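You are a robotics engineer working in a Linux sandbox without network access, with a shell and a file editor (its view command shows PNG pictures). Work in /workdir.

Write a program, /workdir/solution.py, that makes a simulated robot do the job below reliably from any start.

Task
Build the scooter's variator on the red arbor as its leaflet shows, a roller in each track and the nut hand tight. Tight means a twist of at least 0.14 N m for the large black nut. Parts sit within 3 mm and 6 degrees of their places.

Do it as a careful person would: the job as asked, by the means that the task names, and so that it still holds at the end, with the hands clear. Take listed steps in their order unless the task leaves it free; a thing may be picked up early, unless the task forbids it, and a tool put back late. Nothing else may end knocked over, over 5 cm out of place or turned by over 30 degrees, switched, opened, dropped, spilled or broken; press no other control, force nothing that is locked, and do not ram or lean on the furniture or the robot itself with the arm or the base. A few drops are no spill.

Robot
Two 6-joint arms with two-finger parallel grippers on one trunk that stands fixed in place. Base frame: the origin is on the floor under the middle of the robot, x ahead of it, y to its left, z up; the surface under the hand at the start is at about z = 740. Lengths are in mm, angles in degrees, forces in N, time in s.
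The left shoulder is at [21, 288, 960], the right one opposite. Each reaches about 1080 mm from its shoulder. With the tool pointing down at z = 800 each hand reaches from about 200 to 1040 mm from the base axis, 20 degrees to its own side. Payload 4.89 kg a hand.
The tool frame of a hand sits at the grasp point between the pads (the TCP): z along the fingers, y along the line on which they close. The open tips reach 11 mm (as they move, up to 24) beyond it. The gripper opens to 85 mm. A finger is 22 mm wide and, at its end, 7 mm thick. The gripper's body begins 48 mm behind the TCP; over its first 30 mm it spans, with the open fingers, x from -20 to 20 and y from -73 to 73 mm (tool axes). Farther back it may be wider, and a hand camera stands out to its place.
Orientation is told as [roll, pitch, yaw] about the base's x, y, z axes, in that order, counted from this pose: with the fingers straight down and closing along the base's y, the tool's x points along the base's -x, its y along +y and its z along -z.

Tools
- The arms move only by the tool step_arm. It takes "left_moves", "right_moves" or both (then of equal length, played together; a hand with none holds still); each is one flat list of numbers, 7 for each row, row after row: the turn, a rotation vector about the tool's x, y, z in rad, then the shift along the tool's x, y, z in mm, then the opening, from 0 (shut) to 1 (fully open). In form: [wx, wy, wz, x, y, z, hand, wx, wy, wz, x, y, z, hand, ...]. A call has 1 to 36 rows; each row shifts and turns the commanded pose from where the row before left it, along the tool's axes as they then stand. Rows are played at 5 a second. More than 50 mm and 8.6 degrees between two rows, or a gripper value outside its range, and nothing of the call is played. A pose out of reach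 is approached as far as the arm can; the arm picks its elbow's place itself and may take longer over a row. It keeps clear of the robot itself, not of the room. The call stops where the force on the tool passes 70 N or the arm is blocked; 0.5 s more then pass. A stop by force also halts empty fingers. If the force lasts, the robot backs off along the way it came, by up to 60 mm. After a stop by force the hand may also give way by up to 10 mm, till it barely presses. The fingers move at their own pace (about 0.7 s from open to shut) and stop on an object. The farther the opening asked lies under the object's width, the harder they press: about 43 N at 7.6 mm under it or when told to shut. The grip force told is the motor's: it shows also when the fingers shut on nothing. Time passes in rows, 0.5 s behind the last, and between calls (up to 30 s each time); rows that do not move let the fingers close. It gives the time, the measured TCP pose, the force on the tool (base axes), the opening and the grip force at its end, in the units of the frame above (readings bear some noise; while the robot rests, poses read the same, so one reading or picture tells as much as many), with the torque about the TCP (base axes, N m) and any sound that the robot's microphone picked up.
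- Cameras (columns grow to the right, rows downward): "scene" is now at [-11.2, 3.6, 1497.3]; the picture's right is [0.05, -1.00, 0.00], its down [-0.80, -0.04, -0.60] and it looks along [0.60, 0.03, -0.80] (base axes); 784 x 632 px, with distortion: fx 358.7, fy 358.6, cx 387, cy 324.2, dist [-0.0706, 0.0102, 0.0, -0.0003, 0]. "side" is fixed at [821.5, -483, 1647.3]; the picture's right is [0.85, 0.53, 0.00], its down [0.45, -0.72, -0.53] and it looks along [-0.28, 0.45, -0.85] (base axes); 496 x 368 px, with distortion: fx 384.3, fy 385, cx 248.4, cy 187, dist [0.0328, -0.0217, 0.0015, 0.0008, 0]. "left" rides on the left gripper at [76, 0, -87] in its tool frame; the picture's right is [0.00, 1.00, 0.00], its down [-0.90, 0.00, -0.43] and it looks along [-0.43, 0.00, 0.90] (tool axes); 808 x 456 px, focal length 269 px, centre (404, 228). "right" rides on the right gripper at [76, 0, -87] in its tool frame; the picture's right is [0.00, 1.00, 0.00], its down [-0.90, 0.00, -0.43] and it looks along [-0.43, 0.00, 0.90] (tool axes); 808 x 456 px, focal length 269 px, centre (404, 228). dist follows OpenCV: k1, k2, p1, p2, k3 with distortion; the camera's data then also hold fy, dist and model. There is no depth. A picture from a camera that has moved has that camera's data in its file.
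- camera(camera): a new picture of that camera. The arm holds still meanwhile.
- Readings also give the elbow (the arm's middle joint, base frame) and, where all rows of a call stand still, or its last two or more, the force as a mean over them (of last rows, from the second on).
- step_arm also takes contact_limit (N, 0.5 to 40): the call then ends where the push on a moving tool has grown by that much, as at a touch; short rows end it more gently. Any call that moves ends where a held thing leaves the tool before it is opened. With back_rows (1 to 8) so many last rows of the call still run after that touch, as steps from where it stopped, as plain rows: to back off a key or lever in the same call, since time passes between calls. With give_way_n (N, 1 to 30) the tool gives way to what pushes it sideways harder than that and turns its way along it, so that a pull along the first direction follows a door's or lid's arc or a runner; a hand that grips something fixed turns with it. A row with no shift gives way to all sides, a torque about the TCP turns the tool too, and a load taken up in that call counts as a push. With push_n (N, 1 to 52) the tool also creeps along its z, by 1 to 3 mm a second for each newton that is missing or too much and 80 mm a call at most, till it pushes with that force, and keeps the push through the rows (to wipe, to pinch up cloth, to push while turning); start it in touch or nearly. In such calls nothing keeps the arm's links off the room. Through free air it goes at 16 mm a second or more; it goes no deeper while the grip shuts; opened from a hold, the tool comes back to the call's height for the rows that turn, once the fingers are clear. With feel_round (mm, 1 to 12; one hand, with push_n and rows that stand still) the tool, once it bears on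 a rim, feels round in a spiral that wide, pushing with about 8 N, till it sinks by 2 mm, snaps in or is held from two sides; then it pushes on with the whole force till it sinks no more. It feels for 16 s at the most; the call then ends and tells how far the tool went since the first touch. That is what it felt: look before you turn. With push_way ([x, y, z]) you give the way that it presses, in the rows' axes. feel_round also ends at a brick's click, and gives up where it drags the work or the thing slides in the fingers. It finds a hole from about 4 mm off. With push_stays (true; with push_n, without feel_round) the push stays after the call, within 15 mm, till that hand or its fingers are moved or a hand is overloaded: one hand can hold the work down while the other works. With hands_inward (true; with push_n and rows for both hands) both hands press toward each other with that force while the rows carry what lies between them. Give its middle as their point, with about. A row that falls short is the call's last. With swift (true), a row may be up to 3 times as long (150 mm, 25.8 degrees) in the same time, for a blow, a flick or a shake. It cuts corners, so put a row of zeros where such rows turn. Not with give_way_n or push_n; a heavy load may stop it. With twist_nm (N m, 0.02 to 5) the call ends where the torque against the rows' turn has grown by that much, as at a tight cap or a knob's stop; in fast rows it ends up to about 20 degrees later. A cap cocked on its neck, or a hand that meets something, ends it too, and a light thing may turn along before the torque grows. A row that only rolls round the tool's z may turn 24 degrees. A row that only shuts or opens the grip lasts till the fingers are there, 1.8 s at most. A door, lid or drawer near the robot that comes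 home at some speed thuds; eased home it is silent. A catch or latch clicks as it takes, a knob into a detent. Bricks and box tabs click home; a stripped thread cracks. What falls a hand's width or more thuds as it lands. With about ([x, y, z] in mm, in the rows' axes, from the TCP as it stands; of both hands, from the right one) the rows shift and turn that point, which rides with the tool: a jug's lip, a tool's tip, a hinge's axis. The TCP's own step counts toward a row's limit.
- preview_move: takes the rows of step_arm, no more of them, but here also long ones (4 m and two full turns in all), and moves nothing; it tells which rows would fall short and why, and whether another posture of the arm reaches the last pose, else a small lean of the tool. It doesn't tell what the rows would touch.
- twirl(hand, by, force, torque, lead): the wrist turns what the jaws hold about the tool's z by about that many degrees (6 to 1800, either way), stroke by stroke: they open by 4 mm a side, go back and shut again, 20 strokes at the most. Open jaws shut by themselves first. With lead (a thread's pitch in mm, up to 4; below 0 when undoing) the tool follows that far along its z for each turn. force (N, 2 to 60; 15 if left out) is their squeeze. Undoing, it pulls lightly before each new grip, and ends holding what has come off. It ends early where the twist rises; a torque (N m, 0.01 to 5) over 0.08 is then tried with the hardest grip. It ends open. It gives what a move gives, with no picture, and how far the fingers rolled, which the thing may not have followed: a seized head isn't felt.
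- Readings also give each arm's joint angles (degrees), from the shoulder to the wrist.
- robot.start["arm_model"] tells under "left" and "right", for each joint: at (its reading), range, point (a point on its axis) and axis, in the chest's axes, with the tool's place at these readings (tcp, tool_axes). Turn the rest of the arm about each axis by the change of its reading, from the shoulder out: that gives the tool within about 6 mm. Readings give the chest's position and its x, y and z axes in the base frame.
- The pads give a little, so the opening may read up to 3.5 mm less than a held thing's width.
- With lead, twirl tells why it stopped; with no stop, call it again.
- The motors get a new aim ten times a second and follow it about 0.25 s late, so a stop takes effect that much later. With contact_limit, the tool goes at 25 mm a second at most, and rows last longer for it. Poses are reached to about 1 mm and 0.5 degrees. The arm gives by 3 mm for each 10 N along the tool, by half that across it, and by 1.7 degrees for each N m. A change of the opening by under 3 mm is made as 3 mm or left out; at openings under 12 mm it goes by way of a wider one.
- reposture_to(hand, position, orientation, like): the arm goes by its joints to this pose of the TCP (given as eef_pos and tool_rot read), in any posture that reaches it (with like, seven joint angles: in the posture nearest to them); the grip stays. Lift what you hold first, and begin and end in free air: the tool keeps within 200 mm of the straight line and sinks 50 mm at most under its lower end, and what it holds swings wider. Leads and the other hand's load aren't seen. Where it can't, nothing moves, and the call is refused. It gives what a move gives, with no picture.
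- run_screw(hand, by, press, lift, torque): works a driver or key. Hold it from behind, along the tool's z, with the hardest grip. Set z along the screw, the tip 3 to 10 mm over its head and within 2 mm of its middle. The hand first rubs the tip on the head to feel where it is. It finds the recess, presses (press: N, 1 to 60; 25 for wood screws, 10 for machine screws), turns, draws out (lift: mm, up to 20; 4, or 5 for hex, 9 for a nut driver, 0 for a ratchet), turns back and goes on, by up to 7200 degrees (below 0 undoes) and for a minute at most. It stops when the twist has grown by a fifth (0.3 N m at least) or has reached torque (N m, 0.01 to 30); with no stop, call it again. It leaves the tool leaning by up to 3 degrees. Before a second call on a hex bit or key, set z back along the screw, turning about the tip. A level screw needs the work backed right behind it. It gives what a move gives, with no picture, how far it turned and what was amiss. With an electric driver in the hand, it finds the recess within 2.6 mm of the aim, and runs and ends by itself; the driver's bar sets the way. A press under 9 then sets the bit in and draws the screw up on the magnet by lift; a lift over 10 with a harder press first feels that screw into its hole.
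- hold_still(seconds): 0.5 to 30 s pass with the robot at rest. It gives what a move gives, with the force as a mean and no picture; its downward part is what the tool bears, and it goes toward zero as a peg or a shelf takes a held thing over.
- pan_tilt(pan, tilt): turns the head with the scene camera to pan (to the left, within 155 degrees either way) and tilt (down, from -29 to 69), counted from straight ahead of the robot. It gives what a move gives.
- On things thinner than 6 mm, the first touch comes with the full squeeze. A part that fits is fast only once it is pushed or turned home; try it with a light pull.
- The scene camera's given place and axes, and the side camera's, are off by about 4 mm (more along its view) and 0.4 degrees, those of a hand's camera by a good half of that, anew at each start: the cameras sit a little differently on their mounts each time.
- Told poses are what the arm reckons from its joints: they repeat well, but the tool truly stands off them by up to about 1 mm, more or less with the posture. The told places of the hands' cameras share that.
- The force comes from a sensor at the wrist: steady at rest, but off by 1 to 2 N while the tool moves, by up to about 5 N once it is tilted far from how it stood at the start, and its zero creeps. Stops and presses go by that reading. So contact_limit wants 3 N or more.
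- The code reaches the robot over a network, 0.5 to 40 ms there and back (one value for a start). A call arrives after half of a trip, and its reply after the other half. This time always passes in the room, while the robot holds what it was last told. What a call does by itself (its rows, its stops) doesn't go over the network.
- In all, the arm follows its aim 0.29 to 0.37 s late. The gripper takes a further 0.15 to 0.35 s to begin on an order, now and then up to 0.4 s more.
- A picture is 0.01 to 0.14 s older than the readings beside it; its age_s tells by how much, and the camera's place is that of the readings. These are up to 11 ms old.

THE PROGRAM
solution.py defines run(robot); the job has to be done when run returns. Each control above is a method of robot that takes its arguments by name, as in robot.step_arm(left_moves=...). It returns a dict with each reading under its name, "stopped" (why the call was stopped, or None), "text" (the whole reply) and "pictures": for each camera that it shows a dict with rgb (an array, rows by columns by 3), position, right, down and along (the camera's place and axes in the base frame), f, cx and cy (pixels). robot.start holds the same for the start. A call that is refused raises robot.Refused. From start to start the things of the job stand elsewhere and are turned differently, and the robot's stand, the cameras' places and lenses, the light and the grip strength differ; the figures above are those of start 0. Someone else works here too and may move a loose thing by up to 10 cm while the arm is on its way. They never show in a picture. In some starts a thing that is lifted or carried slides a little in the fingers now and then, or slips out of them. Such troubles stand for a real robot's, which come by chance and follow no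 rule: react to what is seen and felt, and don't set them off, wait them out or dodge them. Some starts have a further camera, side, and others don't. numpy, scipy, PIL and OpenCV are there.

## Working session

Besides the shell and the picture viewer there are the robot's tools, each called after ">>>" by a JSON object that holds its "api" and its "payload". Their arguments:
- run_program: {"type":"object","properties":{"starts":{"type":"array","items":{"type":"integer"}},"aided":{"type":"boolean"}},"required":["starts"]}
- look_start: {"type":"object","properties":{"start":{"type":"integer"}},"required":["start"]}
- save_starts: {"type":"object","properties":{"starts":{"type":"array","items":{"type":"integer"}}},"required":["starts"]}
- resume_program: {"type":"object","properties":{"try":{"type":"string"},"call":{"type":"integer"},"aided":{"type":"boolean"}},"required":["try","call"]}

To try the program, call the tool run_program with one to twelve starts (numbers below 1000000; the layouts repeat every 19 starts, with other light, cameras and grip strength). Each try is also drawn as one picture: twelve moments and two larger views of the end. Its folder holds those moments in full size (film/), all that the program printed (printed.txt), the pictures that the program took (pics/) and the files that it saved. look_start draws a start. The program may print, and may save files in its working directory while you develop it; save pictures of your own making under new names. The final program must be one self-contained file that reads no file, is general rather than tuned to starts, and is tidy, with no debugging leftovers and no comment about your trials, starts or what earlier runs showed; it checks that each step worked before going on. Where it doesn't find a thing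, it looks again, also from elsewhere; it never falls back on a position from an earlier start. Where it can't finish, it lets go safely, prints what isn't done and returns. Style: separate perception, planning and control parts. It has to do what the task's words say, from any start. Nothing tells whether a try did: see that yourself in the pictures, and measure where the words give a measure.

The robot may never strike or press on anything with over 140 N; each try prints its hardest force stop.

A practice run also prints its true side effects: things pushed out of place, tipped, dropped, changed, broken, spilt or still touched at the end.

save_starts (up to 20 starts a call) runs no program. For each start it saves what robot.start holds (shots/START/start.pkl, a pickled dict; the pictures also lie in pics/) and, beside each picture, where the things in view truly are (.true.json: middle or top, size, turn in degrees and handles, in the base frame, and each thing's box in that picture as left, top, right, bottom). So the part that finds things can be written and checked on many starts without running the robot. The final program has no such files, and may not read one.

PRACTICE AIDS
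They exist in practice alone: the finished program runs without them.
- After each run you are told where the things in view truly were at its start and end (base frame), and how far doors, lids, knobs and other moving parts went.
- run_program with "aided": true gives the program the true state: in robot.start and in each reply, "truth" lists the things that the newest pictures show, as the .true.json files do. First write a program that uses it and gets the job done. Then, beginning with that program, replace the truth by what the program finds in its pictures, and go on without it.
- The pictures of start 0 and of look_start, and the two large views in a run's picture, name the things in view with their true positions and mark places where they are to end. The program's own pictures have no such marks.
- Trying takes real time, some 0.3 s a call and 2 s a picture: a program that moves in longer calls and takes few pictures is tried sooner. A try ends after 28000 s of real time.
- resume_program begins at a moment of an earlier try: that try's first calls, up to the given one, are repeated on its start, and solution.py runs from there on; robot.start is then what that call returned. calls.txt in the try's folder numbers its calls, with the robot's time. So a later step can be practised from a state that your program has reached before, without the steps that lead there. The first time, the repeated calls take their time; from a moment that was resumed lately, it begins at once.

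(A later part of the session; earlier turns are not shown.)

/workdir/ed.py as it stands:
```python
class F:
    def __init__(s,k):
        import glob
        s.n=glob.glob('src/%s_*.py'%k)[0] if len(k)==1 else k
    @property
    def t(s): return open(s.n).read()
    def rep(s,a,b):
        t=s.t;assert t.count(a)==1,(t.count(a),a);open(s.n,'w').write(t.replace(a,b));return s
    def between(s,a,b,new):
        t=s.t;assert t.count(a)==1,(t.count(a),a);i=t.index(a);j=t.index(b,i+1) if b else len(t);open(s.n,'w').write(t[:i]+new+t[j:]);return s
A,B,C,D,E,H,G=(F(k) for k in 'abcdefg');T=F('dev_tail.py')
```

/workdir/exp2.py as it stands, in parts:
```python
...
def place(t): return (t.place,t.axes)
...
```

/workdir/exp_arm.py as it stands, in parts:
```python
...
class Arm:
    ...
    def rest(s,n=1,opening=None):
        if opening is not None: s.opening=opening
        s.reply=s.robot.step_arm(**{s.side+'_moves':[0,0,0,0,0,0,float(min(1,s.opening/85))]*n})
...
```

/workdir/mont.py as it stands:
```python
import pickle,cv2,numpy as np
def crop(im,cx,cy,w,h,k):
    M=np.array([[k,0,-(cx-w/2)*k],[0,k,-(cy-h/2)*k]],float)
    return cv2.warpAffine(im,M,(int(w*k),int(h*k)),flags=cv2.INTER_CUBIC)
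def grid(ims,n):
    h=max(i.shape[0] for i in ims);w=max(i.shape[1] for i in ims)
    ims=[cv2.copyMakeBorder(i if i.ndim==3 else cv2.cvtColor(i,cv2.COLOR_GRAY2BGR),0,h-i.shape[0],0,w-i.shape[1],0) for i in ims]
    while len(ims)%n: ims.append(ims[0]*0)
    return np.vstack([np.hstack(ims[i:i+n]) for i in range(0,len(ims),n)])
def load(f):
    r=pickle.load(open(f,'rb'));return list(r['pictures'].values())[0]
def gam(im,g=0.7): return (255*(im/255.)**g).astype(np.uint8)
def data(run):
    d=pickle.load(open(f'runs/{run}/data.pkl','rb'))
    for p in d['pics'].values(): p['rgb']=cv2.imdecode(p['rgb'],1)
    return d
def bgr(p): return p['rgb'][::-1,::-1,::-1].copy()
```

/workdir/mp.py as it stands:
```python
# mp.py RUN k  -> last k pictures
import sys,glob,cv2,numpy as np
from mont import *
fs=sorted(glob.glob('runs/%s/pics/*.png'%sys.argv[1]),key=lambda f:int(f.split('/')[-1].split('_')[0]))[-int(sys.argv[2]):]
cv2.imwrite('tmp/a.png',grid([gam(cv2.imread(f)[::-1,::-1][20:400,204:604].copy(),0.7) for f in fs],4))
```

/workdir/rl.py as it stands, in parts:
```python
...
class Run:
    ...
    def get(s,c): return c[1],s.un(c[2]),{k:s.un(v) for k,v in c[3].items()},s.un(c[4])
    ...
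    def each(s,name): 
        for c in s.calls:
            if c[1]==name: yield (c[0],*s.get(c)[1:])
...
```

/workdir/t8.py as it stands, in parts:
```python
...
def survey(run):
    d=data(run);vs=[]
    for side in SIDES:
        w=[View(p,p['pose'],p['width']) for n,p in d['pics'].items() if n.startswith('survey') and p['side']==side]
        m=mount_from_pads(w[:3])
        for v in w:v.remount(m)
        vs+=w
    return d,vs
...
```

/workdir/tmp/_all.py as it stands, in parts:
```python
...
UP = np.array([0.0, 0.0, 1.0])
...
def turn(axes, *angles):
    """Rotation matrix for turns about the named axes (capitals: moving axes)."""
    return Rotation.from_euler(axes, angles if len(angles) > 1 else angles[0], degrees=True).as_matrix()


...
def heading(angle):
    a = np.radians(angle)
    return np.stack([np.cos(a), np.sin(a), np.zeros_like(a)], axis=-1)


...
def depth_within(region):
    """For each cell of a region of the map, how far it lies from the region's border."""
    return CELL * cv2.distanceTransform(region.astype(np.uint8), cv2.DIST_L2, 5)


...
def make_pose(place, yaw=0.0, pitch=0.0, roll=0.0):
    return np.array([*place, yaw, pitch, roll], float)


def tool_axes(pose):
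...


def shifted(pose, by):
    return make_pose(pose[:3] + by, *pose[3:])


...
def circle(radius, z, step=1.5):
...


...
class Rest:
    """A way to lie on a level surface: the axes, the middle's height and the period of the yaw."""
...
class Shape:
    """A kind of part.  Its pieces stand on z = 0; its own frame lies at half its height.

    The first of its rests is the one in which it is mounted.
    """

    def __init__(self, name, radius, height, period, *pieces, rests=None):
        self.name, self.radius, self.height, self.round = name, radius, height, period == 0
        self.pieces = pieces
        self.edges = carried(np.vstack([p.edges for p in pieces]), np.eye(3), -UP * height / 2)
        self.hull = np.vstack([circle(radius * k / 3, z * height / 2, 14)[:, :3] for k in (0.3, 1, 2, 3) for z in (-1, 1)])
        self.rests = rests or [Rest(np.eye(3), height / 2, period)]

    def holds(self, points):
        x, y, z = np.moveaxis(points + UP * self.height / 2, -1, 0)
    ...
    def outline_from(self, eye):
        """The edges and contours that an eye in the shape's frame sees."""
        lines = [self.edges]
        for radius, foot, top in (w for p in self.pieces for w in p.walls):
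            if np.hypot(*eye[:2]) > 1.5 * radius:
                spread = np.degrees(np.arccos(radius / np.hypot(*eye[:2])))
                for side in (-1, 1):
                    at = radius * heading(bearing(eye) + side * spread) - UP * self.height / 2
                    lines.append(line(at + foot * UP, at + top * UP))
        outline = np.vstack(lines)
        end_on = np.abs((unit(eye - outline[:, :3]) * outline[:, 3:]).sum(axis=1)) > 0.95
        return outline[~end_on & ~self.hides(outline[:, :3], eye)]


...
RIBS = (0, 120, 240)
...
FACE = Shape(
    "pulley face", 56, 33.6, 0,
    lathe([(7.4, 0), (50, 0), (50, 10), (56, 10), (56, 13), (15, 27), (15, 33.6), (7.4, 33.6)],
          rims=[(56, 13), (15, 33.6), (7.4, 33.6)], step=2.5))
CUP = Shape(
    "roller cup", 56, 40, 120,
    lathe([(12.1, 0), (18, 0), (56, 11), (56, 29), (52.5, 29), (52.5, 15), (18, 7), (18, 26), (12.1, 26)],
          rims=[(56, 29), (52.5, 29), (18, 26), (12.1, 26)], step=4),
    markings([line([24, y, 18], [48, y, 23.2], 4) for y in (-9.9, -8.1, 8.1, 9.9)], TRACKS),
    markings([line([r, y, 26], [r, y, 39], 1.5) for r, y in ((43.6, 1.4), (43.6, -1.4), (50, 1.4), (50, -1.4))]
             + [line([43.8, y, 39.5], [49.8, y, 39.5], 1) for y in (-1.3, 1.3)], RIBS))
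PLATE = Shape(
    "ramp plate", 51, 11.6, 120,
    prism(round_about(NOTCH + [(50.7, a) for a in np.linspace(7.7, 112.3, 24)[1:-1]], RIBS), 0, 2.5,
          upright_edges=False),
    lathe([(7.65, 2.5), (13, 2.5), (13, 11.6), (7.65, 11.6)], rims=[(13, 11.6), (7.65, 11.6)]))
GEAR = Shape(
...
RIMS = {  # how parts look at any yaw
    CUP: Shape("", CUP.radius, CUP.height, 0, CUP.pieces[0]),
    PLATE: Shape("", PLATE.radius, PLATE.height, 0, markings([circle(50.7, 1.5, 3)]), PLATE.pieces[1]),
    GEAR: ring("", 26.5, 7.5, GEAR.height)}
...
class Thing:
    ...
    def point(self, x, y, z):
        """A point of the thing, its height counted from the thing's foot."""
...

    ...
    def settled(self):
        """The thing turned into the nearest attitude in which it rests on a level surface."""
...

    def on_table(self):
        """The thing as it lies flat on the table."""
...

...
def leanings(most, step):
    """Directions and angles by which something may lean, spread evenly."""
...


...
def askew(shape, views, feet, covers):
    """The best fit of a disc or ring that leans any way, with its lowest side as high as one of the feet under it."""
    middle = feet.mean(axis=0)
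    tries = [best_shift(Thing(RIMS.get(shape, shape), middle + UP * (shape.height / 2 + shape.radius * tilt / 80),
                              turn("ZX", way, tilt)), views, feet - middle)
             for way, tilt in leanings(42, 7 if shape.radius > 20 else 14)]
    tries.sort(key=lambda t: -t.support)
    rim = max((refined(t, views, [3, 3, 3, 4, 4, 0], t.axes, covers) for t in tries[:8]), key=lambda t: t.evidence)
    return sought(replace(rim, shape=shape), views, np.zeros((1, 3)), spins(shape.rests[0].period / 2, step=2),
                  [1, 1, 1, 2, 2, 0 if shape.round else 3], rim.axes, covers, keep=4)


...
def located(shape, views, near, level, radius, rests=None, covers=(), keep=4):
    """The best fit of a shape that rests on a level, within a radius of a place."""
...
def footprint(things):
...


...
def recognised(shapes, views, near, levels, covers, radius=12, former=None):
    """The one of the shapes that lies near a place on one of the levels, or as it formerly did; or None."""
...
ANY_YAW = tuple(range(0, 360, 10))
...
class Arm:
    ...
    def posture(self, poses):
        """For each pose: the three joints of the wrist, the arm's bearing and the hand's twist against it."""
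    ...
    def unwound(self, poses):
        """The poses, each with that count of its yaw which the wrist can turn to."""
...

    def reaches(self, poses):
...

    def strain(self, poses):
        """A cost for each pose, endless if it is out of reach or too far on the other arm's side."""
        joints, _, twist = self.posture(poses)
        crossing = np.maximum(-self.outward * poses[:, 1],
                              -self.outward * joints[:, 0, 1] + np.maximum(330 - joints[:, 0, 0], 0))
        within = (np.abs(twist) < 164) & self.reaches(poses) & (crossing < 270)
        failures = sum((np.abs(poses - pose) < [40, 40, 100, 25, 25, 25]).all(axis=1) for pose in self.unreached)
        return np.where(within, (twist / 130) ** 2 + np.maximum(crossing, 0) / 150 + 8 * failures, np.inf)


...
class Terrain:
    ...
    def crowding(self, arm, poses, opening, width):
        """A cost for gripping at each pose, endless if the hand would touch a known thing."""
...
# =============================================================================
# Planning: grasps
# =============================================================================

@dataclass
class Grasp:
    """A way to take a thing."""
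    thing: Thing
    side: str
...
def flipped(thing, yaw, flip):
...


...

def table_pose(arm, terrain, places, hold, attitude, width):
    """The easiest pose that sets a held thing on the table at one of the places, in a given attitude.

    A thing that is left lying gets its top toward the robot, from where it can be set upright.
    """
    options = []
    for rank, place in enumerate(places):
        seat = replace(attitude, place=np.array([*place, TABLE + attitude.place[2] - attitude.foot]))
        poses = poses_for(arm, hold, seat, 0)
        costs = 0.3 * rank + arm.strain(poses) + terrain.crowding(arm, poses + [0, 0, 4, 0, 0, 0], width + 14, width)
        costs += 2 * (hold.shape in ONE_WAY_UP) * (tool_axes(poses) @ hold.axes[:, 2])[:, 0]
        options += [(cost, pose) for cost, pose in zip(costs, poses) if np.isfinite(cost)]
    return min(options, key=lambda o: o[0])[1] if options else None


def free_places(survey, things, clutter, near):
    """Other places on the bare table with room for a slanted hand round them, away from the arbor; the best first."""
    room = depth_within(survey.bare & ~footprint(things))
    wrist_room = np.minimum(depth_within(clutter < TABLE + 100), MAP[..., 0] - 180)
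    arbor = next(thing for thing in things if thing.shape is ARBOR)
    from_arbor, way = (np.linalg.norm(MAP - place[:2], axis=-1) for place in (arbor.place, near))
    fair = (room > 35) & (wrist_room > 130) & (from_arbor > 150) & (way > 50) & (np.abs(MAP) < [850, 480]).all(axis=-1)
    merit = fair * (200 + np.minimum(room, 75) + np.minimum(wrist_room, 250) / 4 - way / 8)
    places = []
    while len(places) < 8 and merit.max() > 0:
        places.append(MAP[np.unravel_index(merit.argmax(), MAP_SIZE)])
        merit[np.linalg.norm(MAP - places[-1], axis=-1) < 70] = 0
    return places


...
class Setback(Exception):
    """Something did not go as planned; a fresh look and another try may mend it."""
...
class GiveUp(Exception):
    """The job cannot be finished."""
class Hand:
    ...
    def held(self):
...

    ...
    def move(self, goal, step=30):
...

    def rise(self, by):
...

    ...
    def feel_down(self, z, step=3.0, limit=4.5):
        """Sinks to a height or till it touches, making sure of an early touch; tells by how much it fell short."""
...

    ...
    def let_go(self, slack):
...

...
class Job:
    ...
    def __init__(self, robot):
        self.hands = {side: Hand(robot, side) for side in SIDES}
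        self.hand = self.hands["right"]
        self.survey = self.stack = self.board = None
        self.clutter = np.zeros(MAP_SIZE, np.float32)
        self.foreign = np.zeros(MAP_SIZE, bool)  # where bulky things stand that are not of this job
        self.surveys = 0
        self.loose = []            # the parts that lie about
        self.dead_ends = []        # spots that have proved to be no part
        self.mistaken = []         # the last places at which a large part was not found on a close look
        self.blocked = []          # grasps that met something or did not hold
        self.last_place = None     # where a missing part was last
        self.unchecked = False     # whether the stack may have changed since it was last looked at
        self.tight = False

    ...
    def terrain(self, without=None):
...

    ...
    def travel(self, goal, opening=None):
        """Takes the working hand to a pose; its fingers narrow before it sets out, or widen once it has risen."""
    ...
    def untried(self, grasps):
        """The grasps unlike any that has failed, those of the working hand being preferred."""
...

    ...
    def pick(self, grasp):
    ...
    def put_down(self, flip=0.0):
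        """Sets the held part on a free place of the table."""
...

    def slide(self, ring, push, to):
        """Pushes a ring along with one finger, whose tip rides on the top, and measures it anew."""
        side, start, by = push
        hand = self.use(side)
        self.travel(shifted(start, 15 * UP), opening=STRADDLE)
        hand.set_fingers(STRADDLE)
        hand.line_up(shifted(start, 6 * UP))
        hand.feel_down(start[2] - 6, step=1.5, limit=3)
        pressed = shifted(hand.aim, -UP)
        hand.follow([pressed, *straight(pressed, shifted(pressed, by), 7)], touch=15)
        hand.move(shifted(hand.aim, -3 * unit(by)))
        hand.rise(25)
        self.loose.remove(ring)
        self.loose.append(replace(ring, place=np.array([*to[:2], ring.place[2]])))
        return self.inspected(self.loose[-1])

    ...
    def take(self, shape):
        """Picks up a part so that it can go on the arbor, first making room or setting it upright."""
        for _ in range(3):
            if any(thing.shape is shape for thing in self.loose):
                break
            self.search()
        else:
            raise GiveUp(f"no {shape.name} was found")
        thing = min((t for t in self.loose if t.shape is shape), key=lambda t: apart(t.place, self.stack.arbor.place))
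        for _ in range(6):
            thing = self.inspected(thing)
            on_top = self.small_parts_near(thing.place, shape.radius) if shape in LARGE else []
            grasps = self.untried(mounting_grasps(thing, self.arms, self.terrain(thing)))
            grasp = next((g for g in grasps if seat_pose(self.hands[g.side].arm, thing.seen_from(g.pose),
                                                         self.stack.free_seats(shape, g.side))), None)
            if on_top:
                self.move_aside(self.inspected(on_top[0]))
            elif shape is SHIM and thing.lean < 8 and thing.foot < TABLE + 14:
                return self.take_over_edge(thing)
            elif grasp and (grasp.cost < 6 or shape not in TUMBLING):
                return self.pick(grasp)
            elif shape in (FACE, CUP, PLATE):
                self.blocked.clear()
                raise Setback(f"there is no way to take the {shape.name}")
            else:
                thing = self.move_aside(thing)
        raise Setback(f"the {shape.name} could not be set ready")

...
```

View /workdir/tmp/a.png

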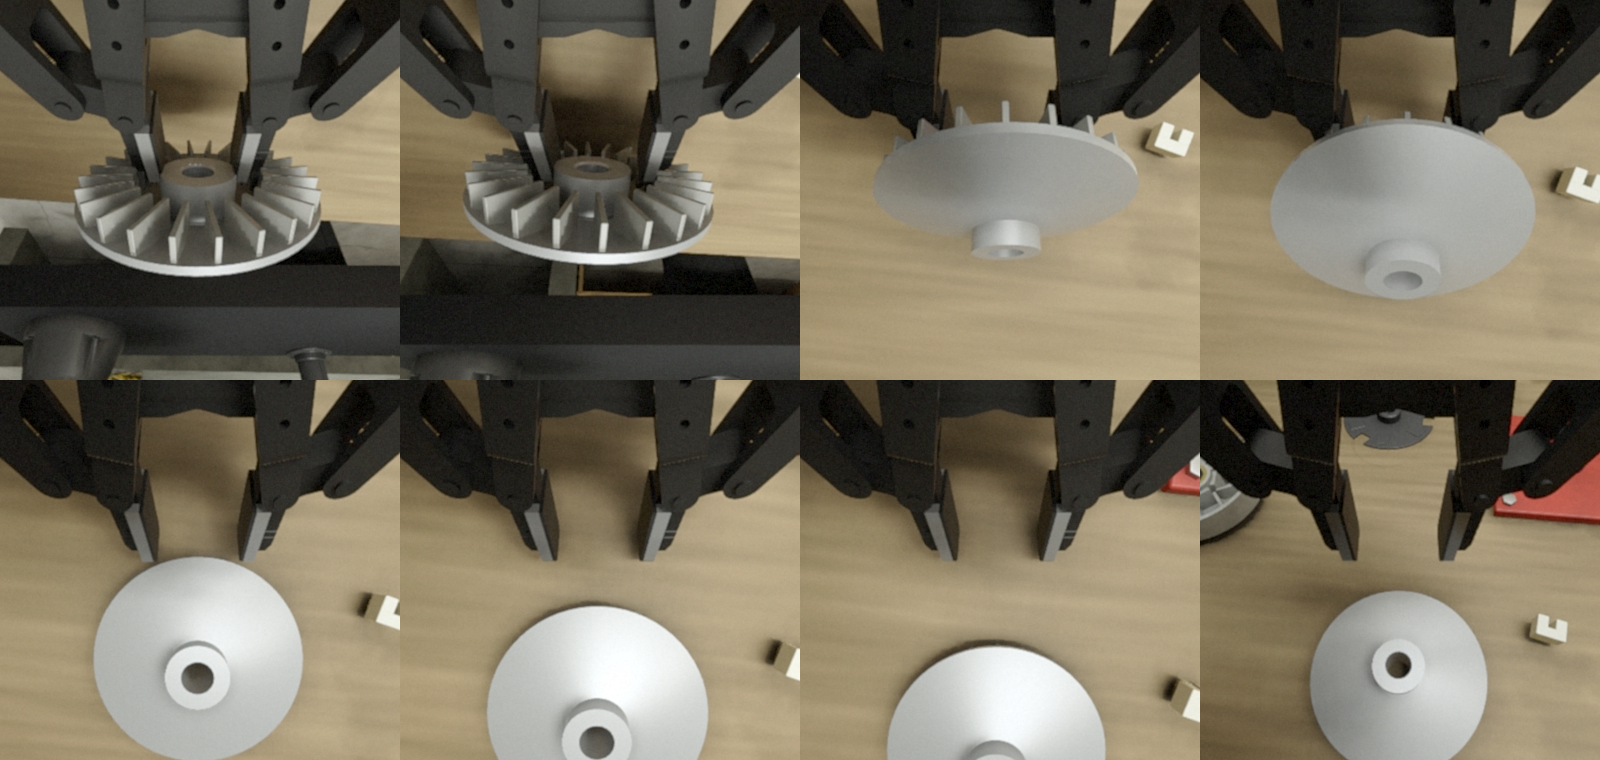

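```bash
cd /workdir; cat > tmp/e.py <<'E'
from ed import *
C.rep('''    The first of its rests is the one in which it is mounted.
    """

    def __init__(self, name, radius, height, period, *pieces, rests=None):''','''    The first of its rests is the one in which it is mounted.  A disc that can come
    to lie upside down is given the rims (radius, height) of its underside.
    """

    def __init__(self, name, radius, height, period, *pieces, rests=None, underside=()):''')
C.rep('''        self.rests = rests or [Rest(np.eye(3), height / 2, period)]
''','''        self.underside = [circle(r, z - height / 2, 2.5) for r, z in underside]
        self.rests = rests or [Rest(turn("x", angle), height / 2, period) for angle in ((0, 180) if underside else (0,))]
''')
C.rep("        lines = [self.edges]\n","        lines = [*self.underside] if self.underside and eye[2] < -self.height else [self.edges]\n")
C.rep('''rims=[(56, 13), (15, 33.6), (7.4, 33.6)], step=2.5))''','''rims=[(56, 13), (15, 33.6), (7.4, 33.6)], step=2.5),
    underside=[(56, 10), (17.9, 0), (8, 0)])''')
C.rep('''for y in (-1.3, 1.3)], RIBS))''','''for y in (-1.3, 1.3)], RIBS),
    underside=[(56, 11), (12.1, 0)])''')
C.rep('''rims=[(13, 11.6), (7.65, 11.6)]))''','''rims=[(13, 11.6), (7.65, 11.6)]),
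    underside=[(50.7, 0), (7.65, 0)])''')
C.rep('''                              turn("ZX", way, tilt)), views, feet - middle)
             for way, tilt in leanings(42, 7 if shape.radius > 20 else 14)]''','''                              turn("ZX", way, tilt) @ rest.axes), views, feet - middle)
             for way, tilt in leanings(42, 7 if shape.radius > 20 else 14) for rest in RIMS.get(shape, shape).rests]''')
E.rep('''        within = (np.abs(twist) < 164) & self.reaches(poses) & (crossing < 270)
''','''        locking = np.abs((tool_axes(poses)[..., 2] * heading(facing + 90)).sum(axis=1))
        within = (np.abs(twist) < 164) & (locking < 0.88) & self.reaches(poses) & (crossing < 270)
''')
E.rep("joints, _, twist = self.posture(poses)","joints, facing, twist = self.posture(poses)")
E.rep('''endless if it is out of reach or too far on the other arm's side."""''','''endless if it is out of reach, locks the wrist or lies too far on the other arm's side."""''')
E.rep('''def table_pose(arm,''','''def turning_grasps(face, arms, terrain):
    """The grasps that stand an upturned pulley face on its rim: the fingers' corners go in between its boss and its vanes."""
    axes = [face.axes @ turn("XZY", 180, yaw, -35) for yaw in ANY_YAW]
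    poses = [make_pose(face.point(0, 0, 7), *a) for a in Rotation.from_matrix(axes).as_euler("ZYX", degrees=True)]
    grasps = []
    for arm in arms:
        own = arm.unwound([shifted(pose, -tool_axes(pose) @ FINGER_CORNER) for pose in poses])
        costs = arm.strain(own) + terrain.crowding(arm, own, 42, 34)
        grasps += [Grasp(face, arm.side, pose, 34, 42, cost, flip=110) for pose, cost in zip(own, costs) if np.isfinite(cost)]
    return grasps


def laying_down(pose):
    """The poses with which the fingers, on which a disc leans, draw their corners out of it and let it slide down."""
    corner, steep = pose[:3] + tool_axes(pose) @ FINGER_CORNER, make_pose([0, 0, 0], pose[3], 30)
    return [shifted(steep, corner + back * heading(pose[3]) - down * UP - tool_axes(steep) @ FINGER_CORNER)
            for back, down in ((13, 7), (80, 24))]


def table_pose(arm,''')
E.rep('''# Planning: grasps
# =============================================================================

''','''# Planning: grasps
# =============================================================================

FINGER_CORNER = np.array([11.0, 0.0, 22.5])


''')
E.rep("def free_places(survey, things, clutter, near):","def free_places(survey, things, clutter, near, radius):")
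E.rep('''"""Other places on the bare table with room for a slanted hand round them, away from the arbor; the best first."""''','''"""Other places on the bare table with room for a part and a slanted hand, away from the arbor; the best first."""''')
E.rep("    room = depth_within(survey.bare & ~footprint(things))\n","    room = depth_within(survey.bare & ~footprint(things)) - radius\n")
E.rep("(room > 35)","(room > 23)")
E.rep("np.minimum(room, 75)","np.minimum(room, 63)")
G.between('''        hand = self.hand
        attitude = flipped(''','''    def slide(self''','''        hand, held = self.hand, self.hand.held
        places = free_places(self.survey, self.things, self.clutter, hand.aim, held.shape.radius)
        level, as_it_comes = (flipped(thing, hand.pose[3], flip) for thing in (held.settled(), held))
        for attitude in (as_it_comes.settled(), level, as_it_comes):
            goal = table_pose(hand.arm, self.terrain(), places, hand.hold, attitude, hand.held_width)
            if goal is not None:
                break
        else:
            raise GiveUp(f"there is no room to put the {held.shape.name} down")
        self.last_place = goal
        self.travel(shifted(goal, 22 * UP))
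        hand.feel_down(goal[2] - 4, step=2.0, limit=3.5)
        if held.shape is FACE and 45 < hand.held.lean < 90:
            self.loose.append(hand.held.on_table())
            hand.let_go(6.5)
            for pose in laying_down(hand.aim):
                hand.move(pose, 6)
        else:
            self.loose.append(hand.held)
            hand.let_go(6.5 if held.shape is FACE else 14)
        hand.rise(35)
        return self.loose[-1]

    def move_aside(self, thing):
        """Brings a part, just measured, to a free place and, if it can, upright."""
        plan = turning_grasps if thing.shape is FACE else moving_grasps
        grasps = self.untried(plan(thing, self.arms, self.terrain(thing)))
        if not grasps:
            self.blocked.clear()
            raise Setback(f"there is no way to take the {thing.shape.name}")
        self.pick(grasps[0])
        return self.put_down(grasps[0].flip)

''')
G.rep("            elif shape in (FACE, CUP, PLATE):\n","            elif shape in (CUP, PLATE) or shape is FACE and thing.lean < 130:\n")
E
PYTHONPATH=. python3 tmp/e.py; cat > t45.py <<'E'
# large parts: recorded close looks with the new shapes
from rl import *
for run in sys.argv[1:]:
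    R=Run(run)
    for n,a,k,r in R.each('recognised'):
        if len(a[0])==1 and a[0][0] in (FACE,CUP,PLATE):
            sh=a[0][0]
            fits=[max((located(sh,a[1],a[2],lv,12,[rest],a[4]) for lv in a[3]),key=lambda t:t.evidence) for rest in sh.rests]
            new=recognised(*a,**k)
            f=lambda t:t and '%s l%d s%.2f e%d'%(t.place.round(1),t.lean,t.support,t.evidence)
            print(run,n,sh.name,f(r),'|',f(new) if f(new)!=f(r) else 'same','|',[(round(t.support,2),int(t.evidence)) for t in fits],flush=True)
E
(python3 t45.py 034_start103 036_start128 036_start129 036_start130 036_start131 036_start132 027_start105 > tmp/o1.txt 2>&1 & python3 t45.py 036_start133 036_start134 036_start135 036_start136 036_start137 026_start3 026_start6 026_start9 026_start12 026_start1 025_start2 > tmp/o2.txt 2>&1; wait); cat tmp/o1.txt tmp/o2.txt | cut -c1-170 | awk '/same/{n++; if(n%4)next} {print}'
```

```text
034_start103 293 pulley face [657.6 256.4 767. ] l2 s0.56 e88 | [658.  257.5 756.6] l179 s0.74 e165 | [(0.23, -37), (0.74, 165)]
034_start103 309 pulley face [657.7 256.8 767.6] l2 s0.60 e101 | [658.2 257.6 756.4] l179 s0.72 e154 | [(0.24, -35), (0.72, 154)]
034_start103 325 pulley face [657.9 256.5 767.5] l1 s0.61 e106 | [658.  257.1 756.3] l179 s0.70 e149 | [(0.23, -38), (0.7, 149)]
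034_start103 341 pulley face [657.8 256.8 767.5] l1 s0.60 e101 | [658.1 257.4 756.5] l179 s0.72 e155 | [(0.22, -44), (0.72, 155)]
034_start103 357 pulley face [657.9 257.1 767.4] l0 s0.59 e96 | [658.1 257.3 756.7] l179 s0.71 e151 | [(0.23, -38), (0.71, 151)]
034_start103 373 pulley face [657.9 257.1 767.6] l0 s0.58 e94 | [658.1 257.4 756.5] l179 s0.71 e149 | [(0.21, -44), (0.71, 149)]
034_start103 391 pulley face [657.7 257.1 767.5] l0 s0.59 e99 | [657.9 257.2 756.5] l179 s0.72 e156 | [(0.23, -37), (0.72, 156)]
034_start103 407 pulley face [657.7 257.2 767.5] l0 s0.60 e100 | [658.  257.3 756.4] l179 s0.71 e153 | [(0.23, -39), (0.71, 153)]
036_start128 360 roller cup [829.8 437.  759.7] l0 s0.63 e284 | [830.  437.1 759.6] l179 s0.67 e110 | [(0.63, 284), (0.67, 110)]
036_start128 725 ramp plate [741.6 261.3 745.5] l0 s0.71 e302 | same | [(0.71, 302), (0.31, -6)]
036_start128 827 ramp plate [585.  198.1 757.5] l8 s0.71 e299 | [586.2 197.7 748.9] l171 s0.62 e83 | [(0.39, 40), (0.44, 30)]
036_start129 374 roller cup [456.  387.3 759.7] l0 s0.64 e303 | [456.  387.2 759.7] l179 s0.67 e110 | [(0.64, 303), (0.67, 110)]
036_start130 273 roller cup [527.3 353.5 759.2] l0 s0.64 e312 | [527.2 353.5 759.2] l179 s0.68 e116 | [(0.64, 312), (0.68, 116)]
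036_start130 497 ramp plate [668.5 134.8 745.4] l0 s0.58 e199 | same | [(0.58, 199), (0.24, -25)]
036_start131 295 roller cup [582.1 325.5 759.3] l0 s0.65 e317 | [582.1 325.5 759.1] l179 s0.68 e111 | [(0.65, 317), (0.68, 111)]
036_start132 165 pulley face [663.3 194.7 755.6] l0 s0.86 e206 | same | [(0.86, 206), (0.31, -7)]
036_start132 266 roller cup [605.7 458.4 759.5] l0 s0.62 e300 | [605.8 458.4 759.4] l179 s0.67 e112 | [(0.62, 300), (0.67, 112)]
036_start132 329 roller cup [667.5 404.5 759.5] l0 s0.64 e311 | [667.5 404.5 759.3] l179 s0.68 e114 | [(0.64, 311), (0.68, 114)]
027_start105 255 pulley face [781.9 -59.6 761.7] l6 s0.76 e176 | same | [(0.4, 27), (0.38, 14)]
027_start105 448 pulley face None | [698.4 -76.  756.3] l179 s0.62 e96 | [(0.22, -45), (0.62, 96)]
036_start133 315 roller cup [425.8 347.7 759.3] l0 s0.63 e291 | [425.8 347.8 759.1] l179 s0.64 e102 | [(0.63, 291), (0.64, 102)]
036_start134 185 pulley face [518.6  95.4 756.6] l0 s0.87 e210 | same | [(0.87, 210), (0.28, -19)]
036_start134 298 roller cup [579.4 276.7 759.6] l0 s0.62 e297 | [579.5 276.7 759.4] l179 s0.66 e107 | [(0.62, 297), (0.66, 107)]
036_start135 270 roller cup [521.3 398.2 759.4] l0 s0.65 e323 | [521.3 398.2 759.2] l179 s0.70 e120 | [(0.65, 323), (0.7, 120)]
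036_start135 599 ramp plate [753.3 126.4 745.1] l0 s0.73 e315 | same | [(0.73, 315), (0.29, -10)]
036_start137 177 pulley face [457.5 178.6 756.3] l0 s0.86 e206 | same | [(0.86, 206), (0.26, -26)]
036_start137 279 roller cup [681.3 405.1 759.8] l0 s0.60 e280 | [681.3 405.2 759.6] l179 s0.66 e105 | [(0.6, 280), (0.66, 105)]
026_start3 249 pulley face [484.1  22.  763.3] l8 s0.79 e186 | [484.1  22.  763.3] l8 s0.79 e187 | [(0.33, -1), (0.38, 15)]
026_start3 467 roller cup [391.3 201.  759.4] l0 s0.63 e287 | [391.2 201.  759.6] l179 s0.65 e104 | [(0.63, 287), (0.65, 104)]
026_start3 958 ramp plate [703.4 -73.8 753. ] l8 s0.67 e248 | same | [(0.43, 62), (0.35, 4)]
026_start6 273 pulley face [540.2 113.7 764.9] l9 s0.85 e206 | [540.2 111.9 754.5] l170 s0.55 e73 | [(0.31, -7), (0.36, 10)]
026_start6 470 roller cup [576.7 410.1 759.7] l0 s0.65 e326 | [576.8 410.2 759.5] l179 s0.69 e116 | [(0.65, 326), (0.69, 116)]
026_start6 981 ramp plate [661.5 130.3 753.4] l9 s0.65 e244 | same | [(0.37, 29), (0.35, 7)]
026_start9 513 roller cup [554.9 283.  760.3] l0 s0.63 e287 | [554.8 283.  760.2] l179 s0.67 e108 | [(0.63, 287), (0.67, 108)]
026_start12 184 pulley face [500.2 129.  755.8] l0 s0.81 e196 | same | [(0.81, 196), (0.35, 5)]
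026_start12 964 ramp plate [781.1 237.  744. ] l0 s0.65 e248 | same | [(0.65, 248), (0.27, -17)]
026_start1 567 roller cup [589.4 217.4 759.5] l0 s0.65 e316 | [589.5 217.3 759.3] l179 s0.68 e114 | [(0.65, 316), (0.68, 114)]
026_start1 921 ramp plate [735.9 133.4 745.4] l0 s0.67 e266 | same | [(0.67, 266), (0.3, -8)]
025_start2 293 pulley face None | same | [(0.21, -50), (0.2, -43)]
```

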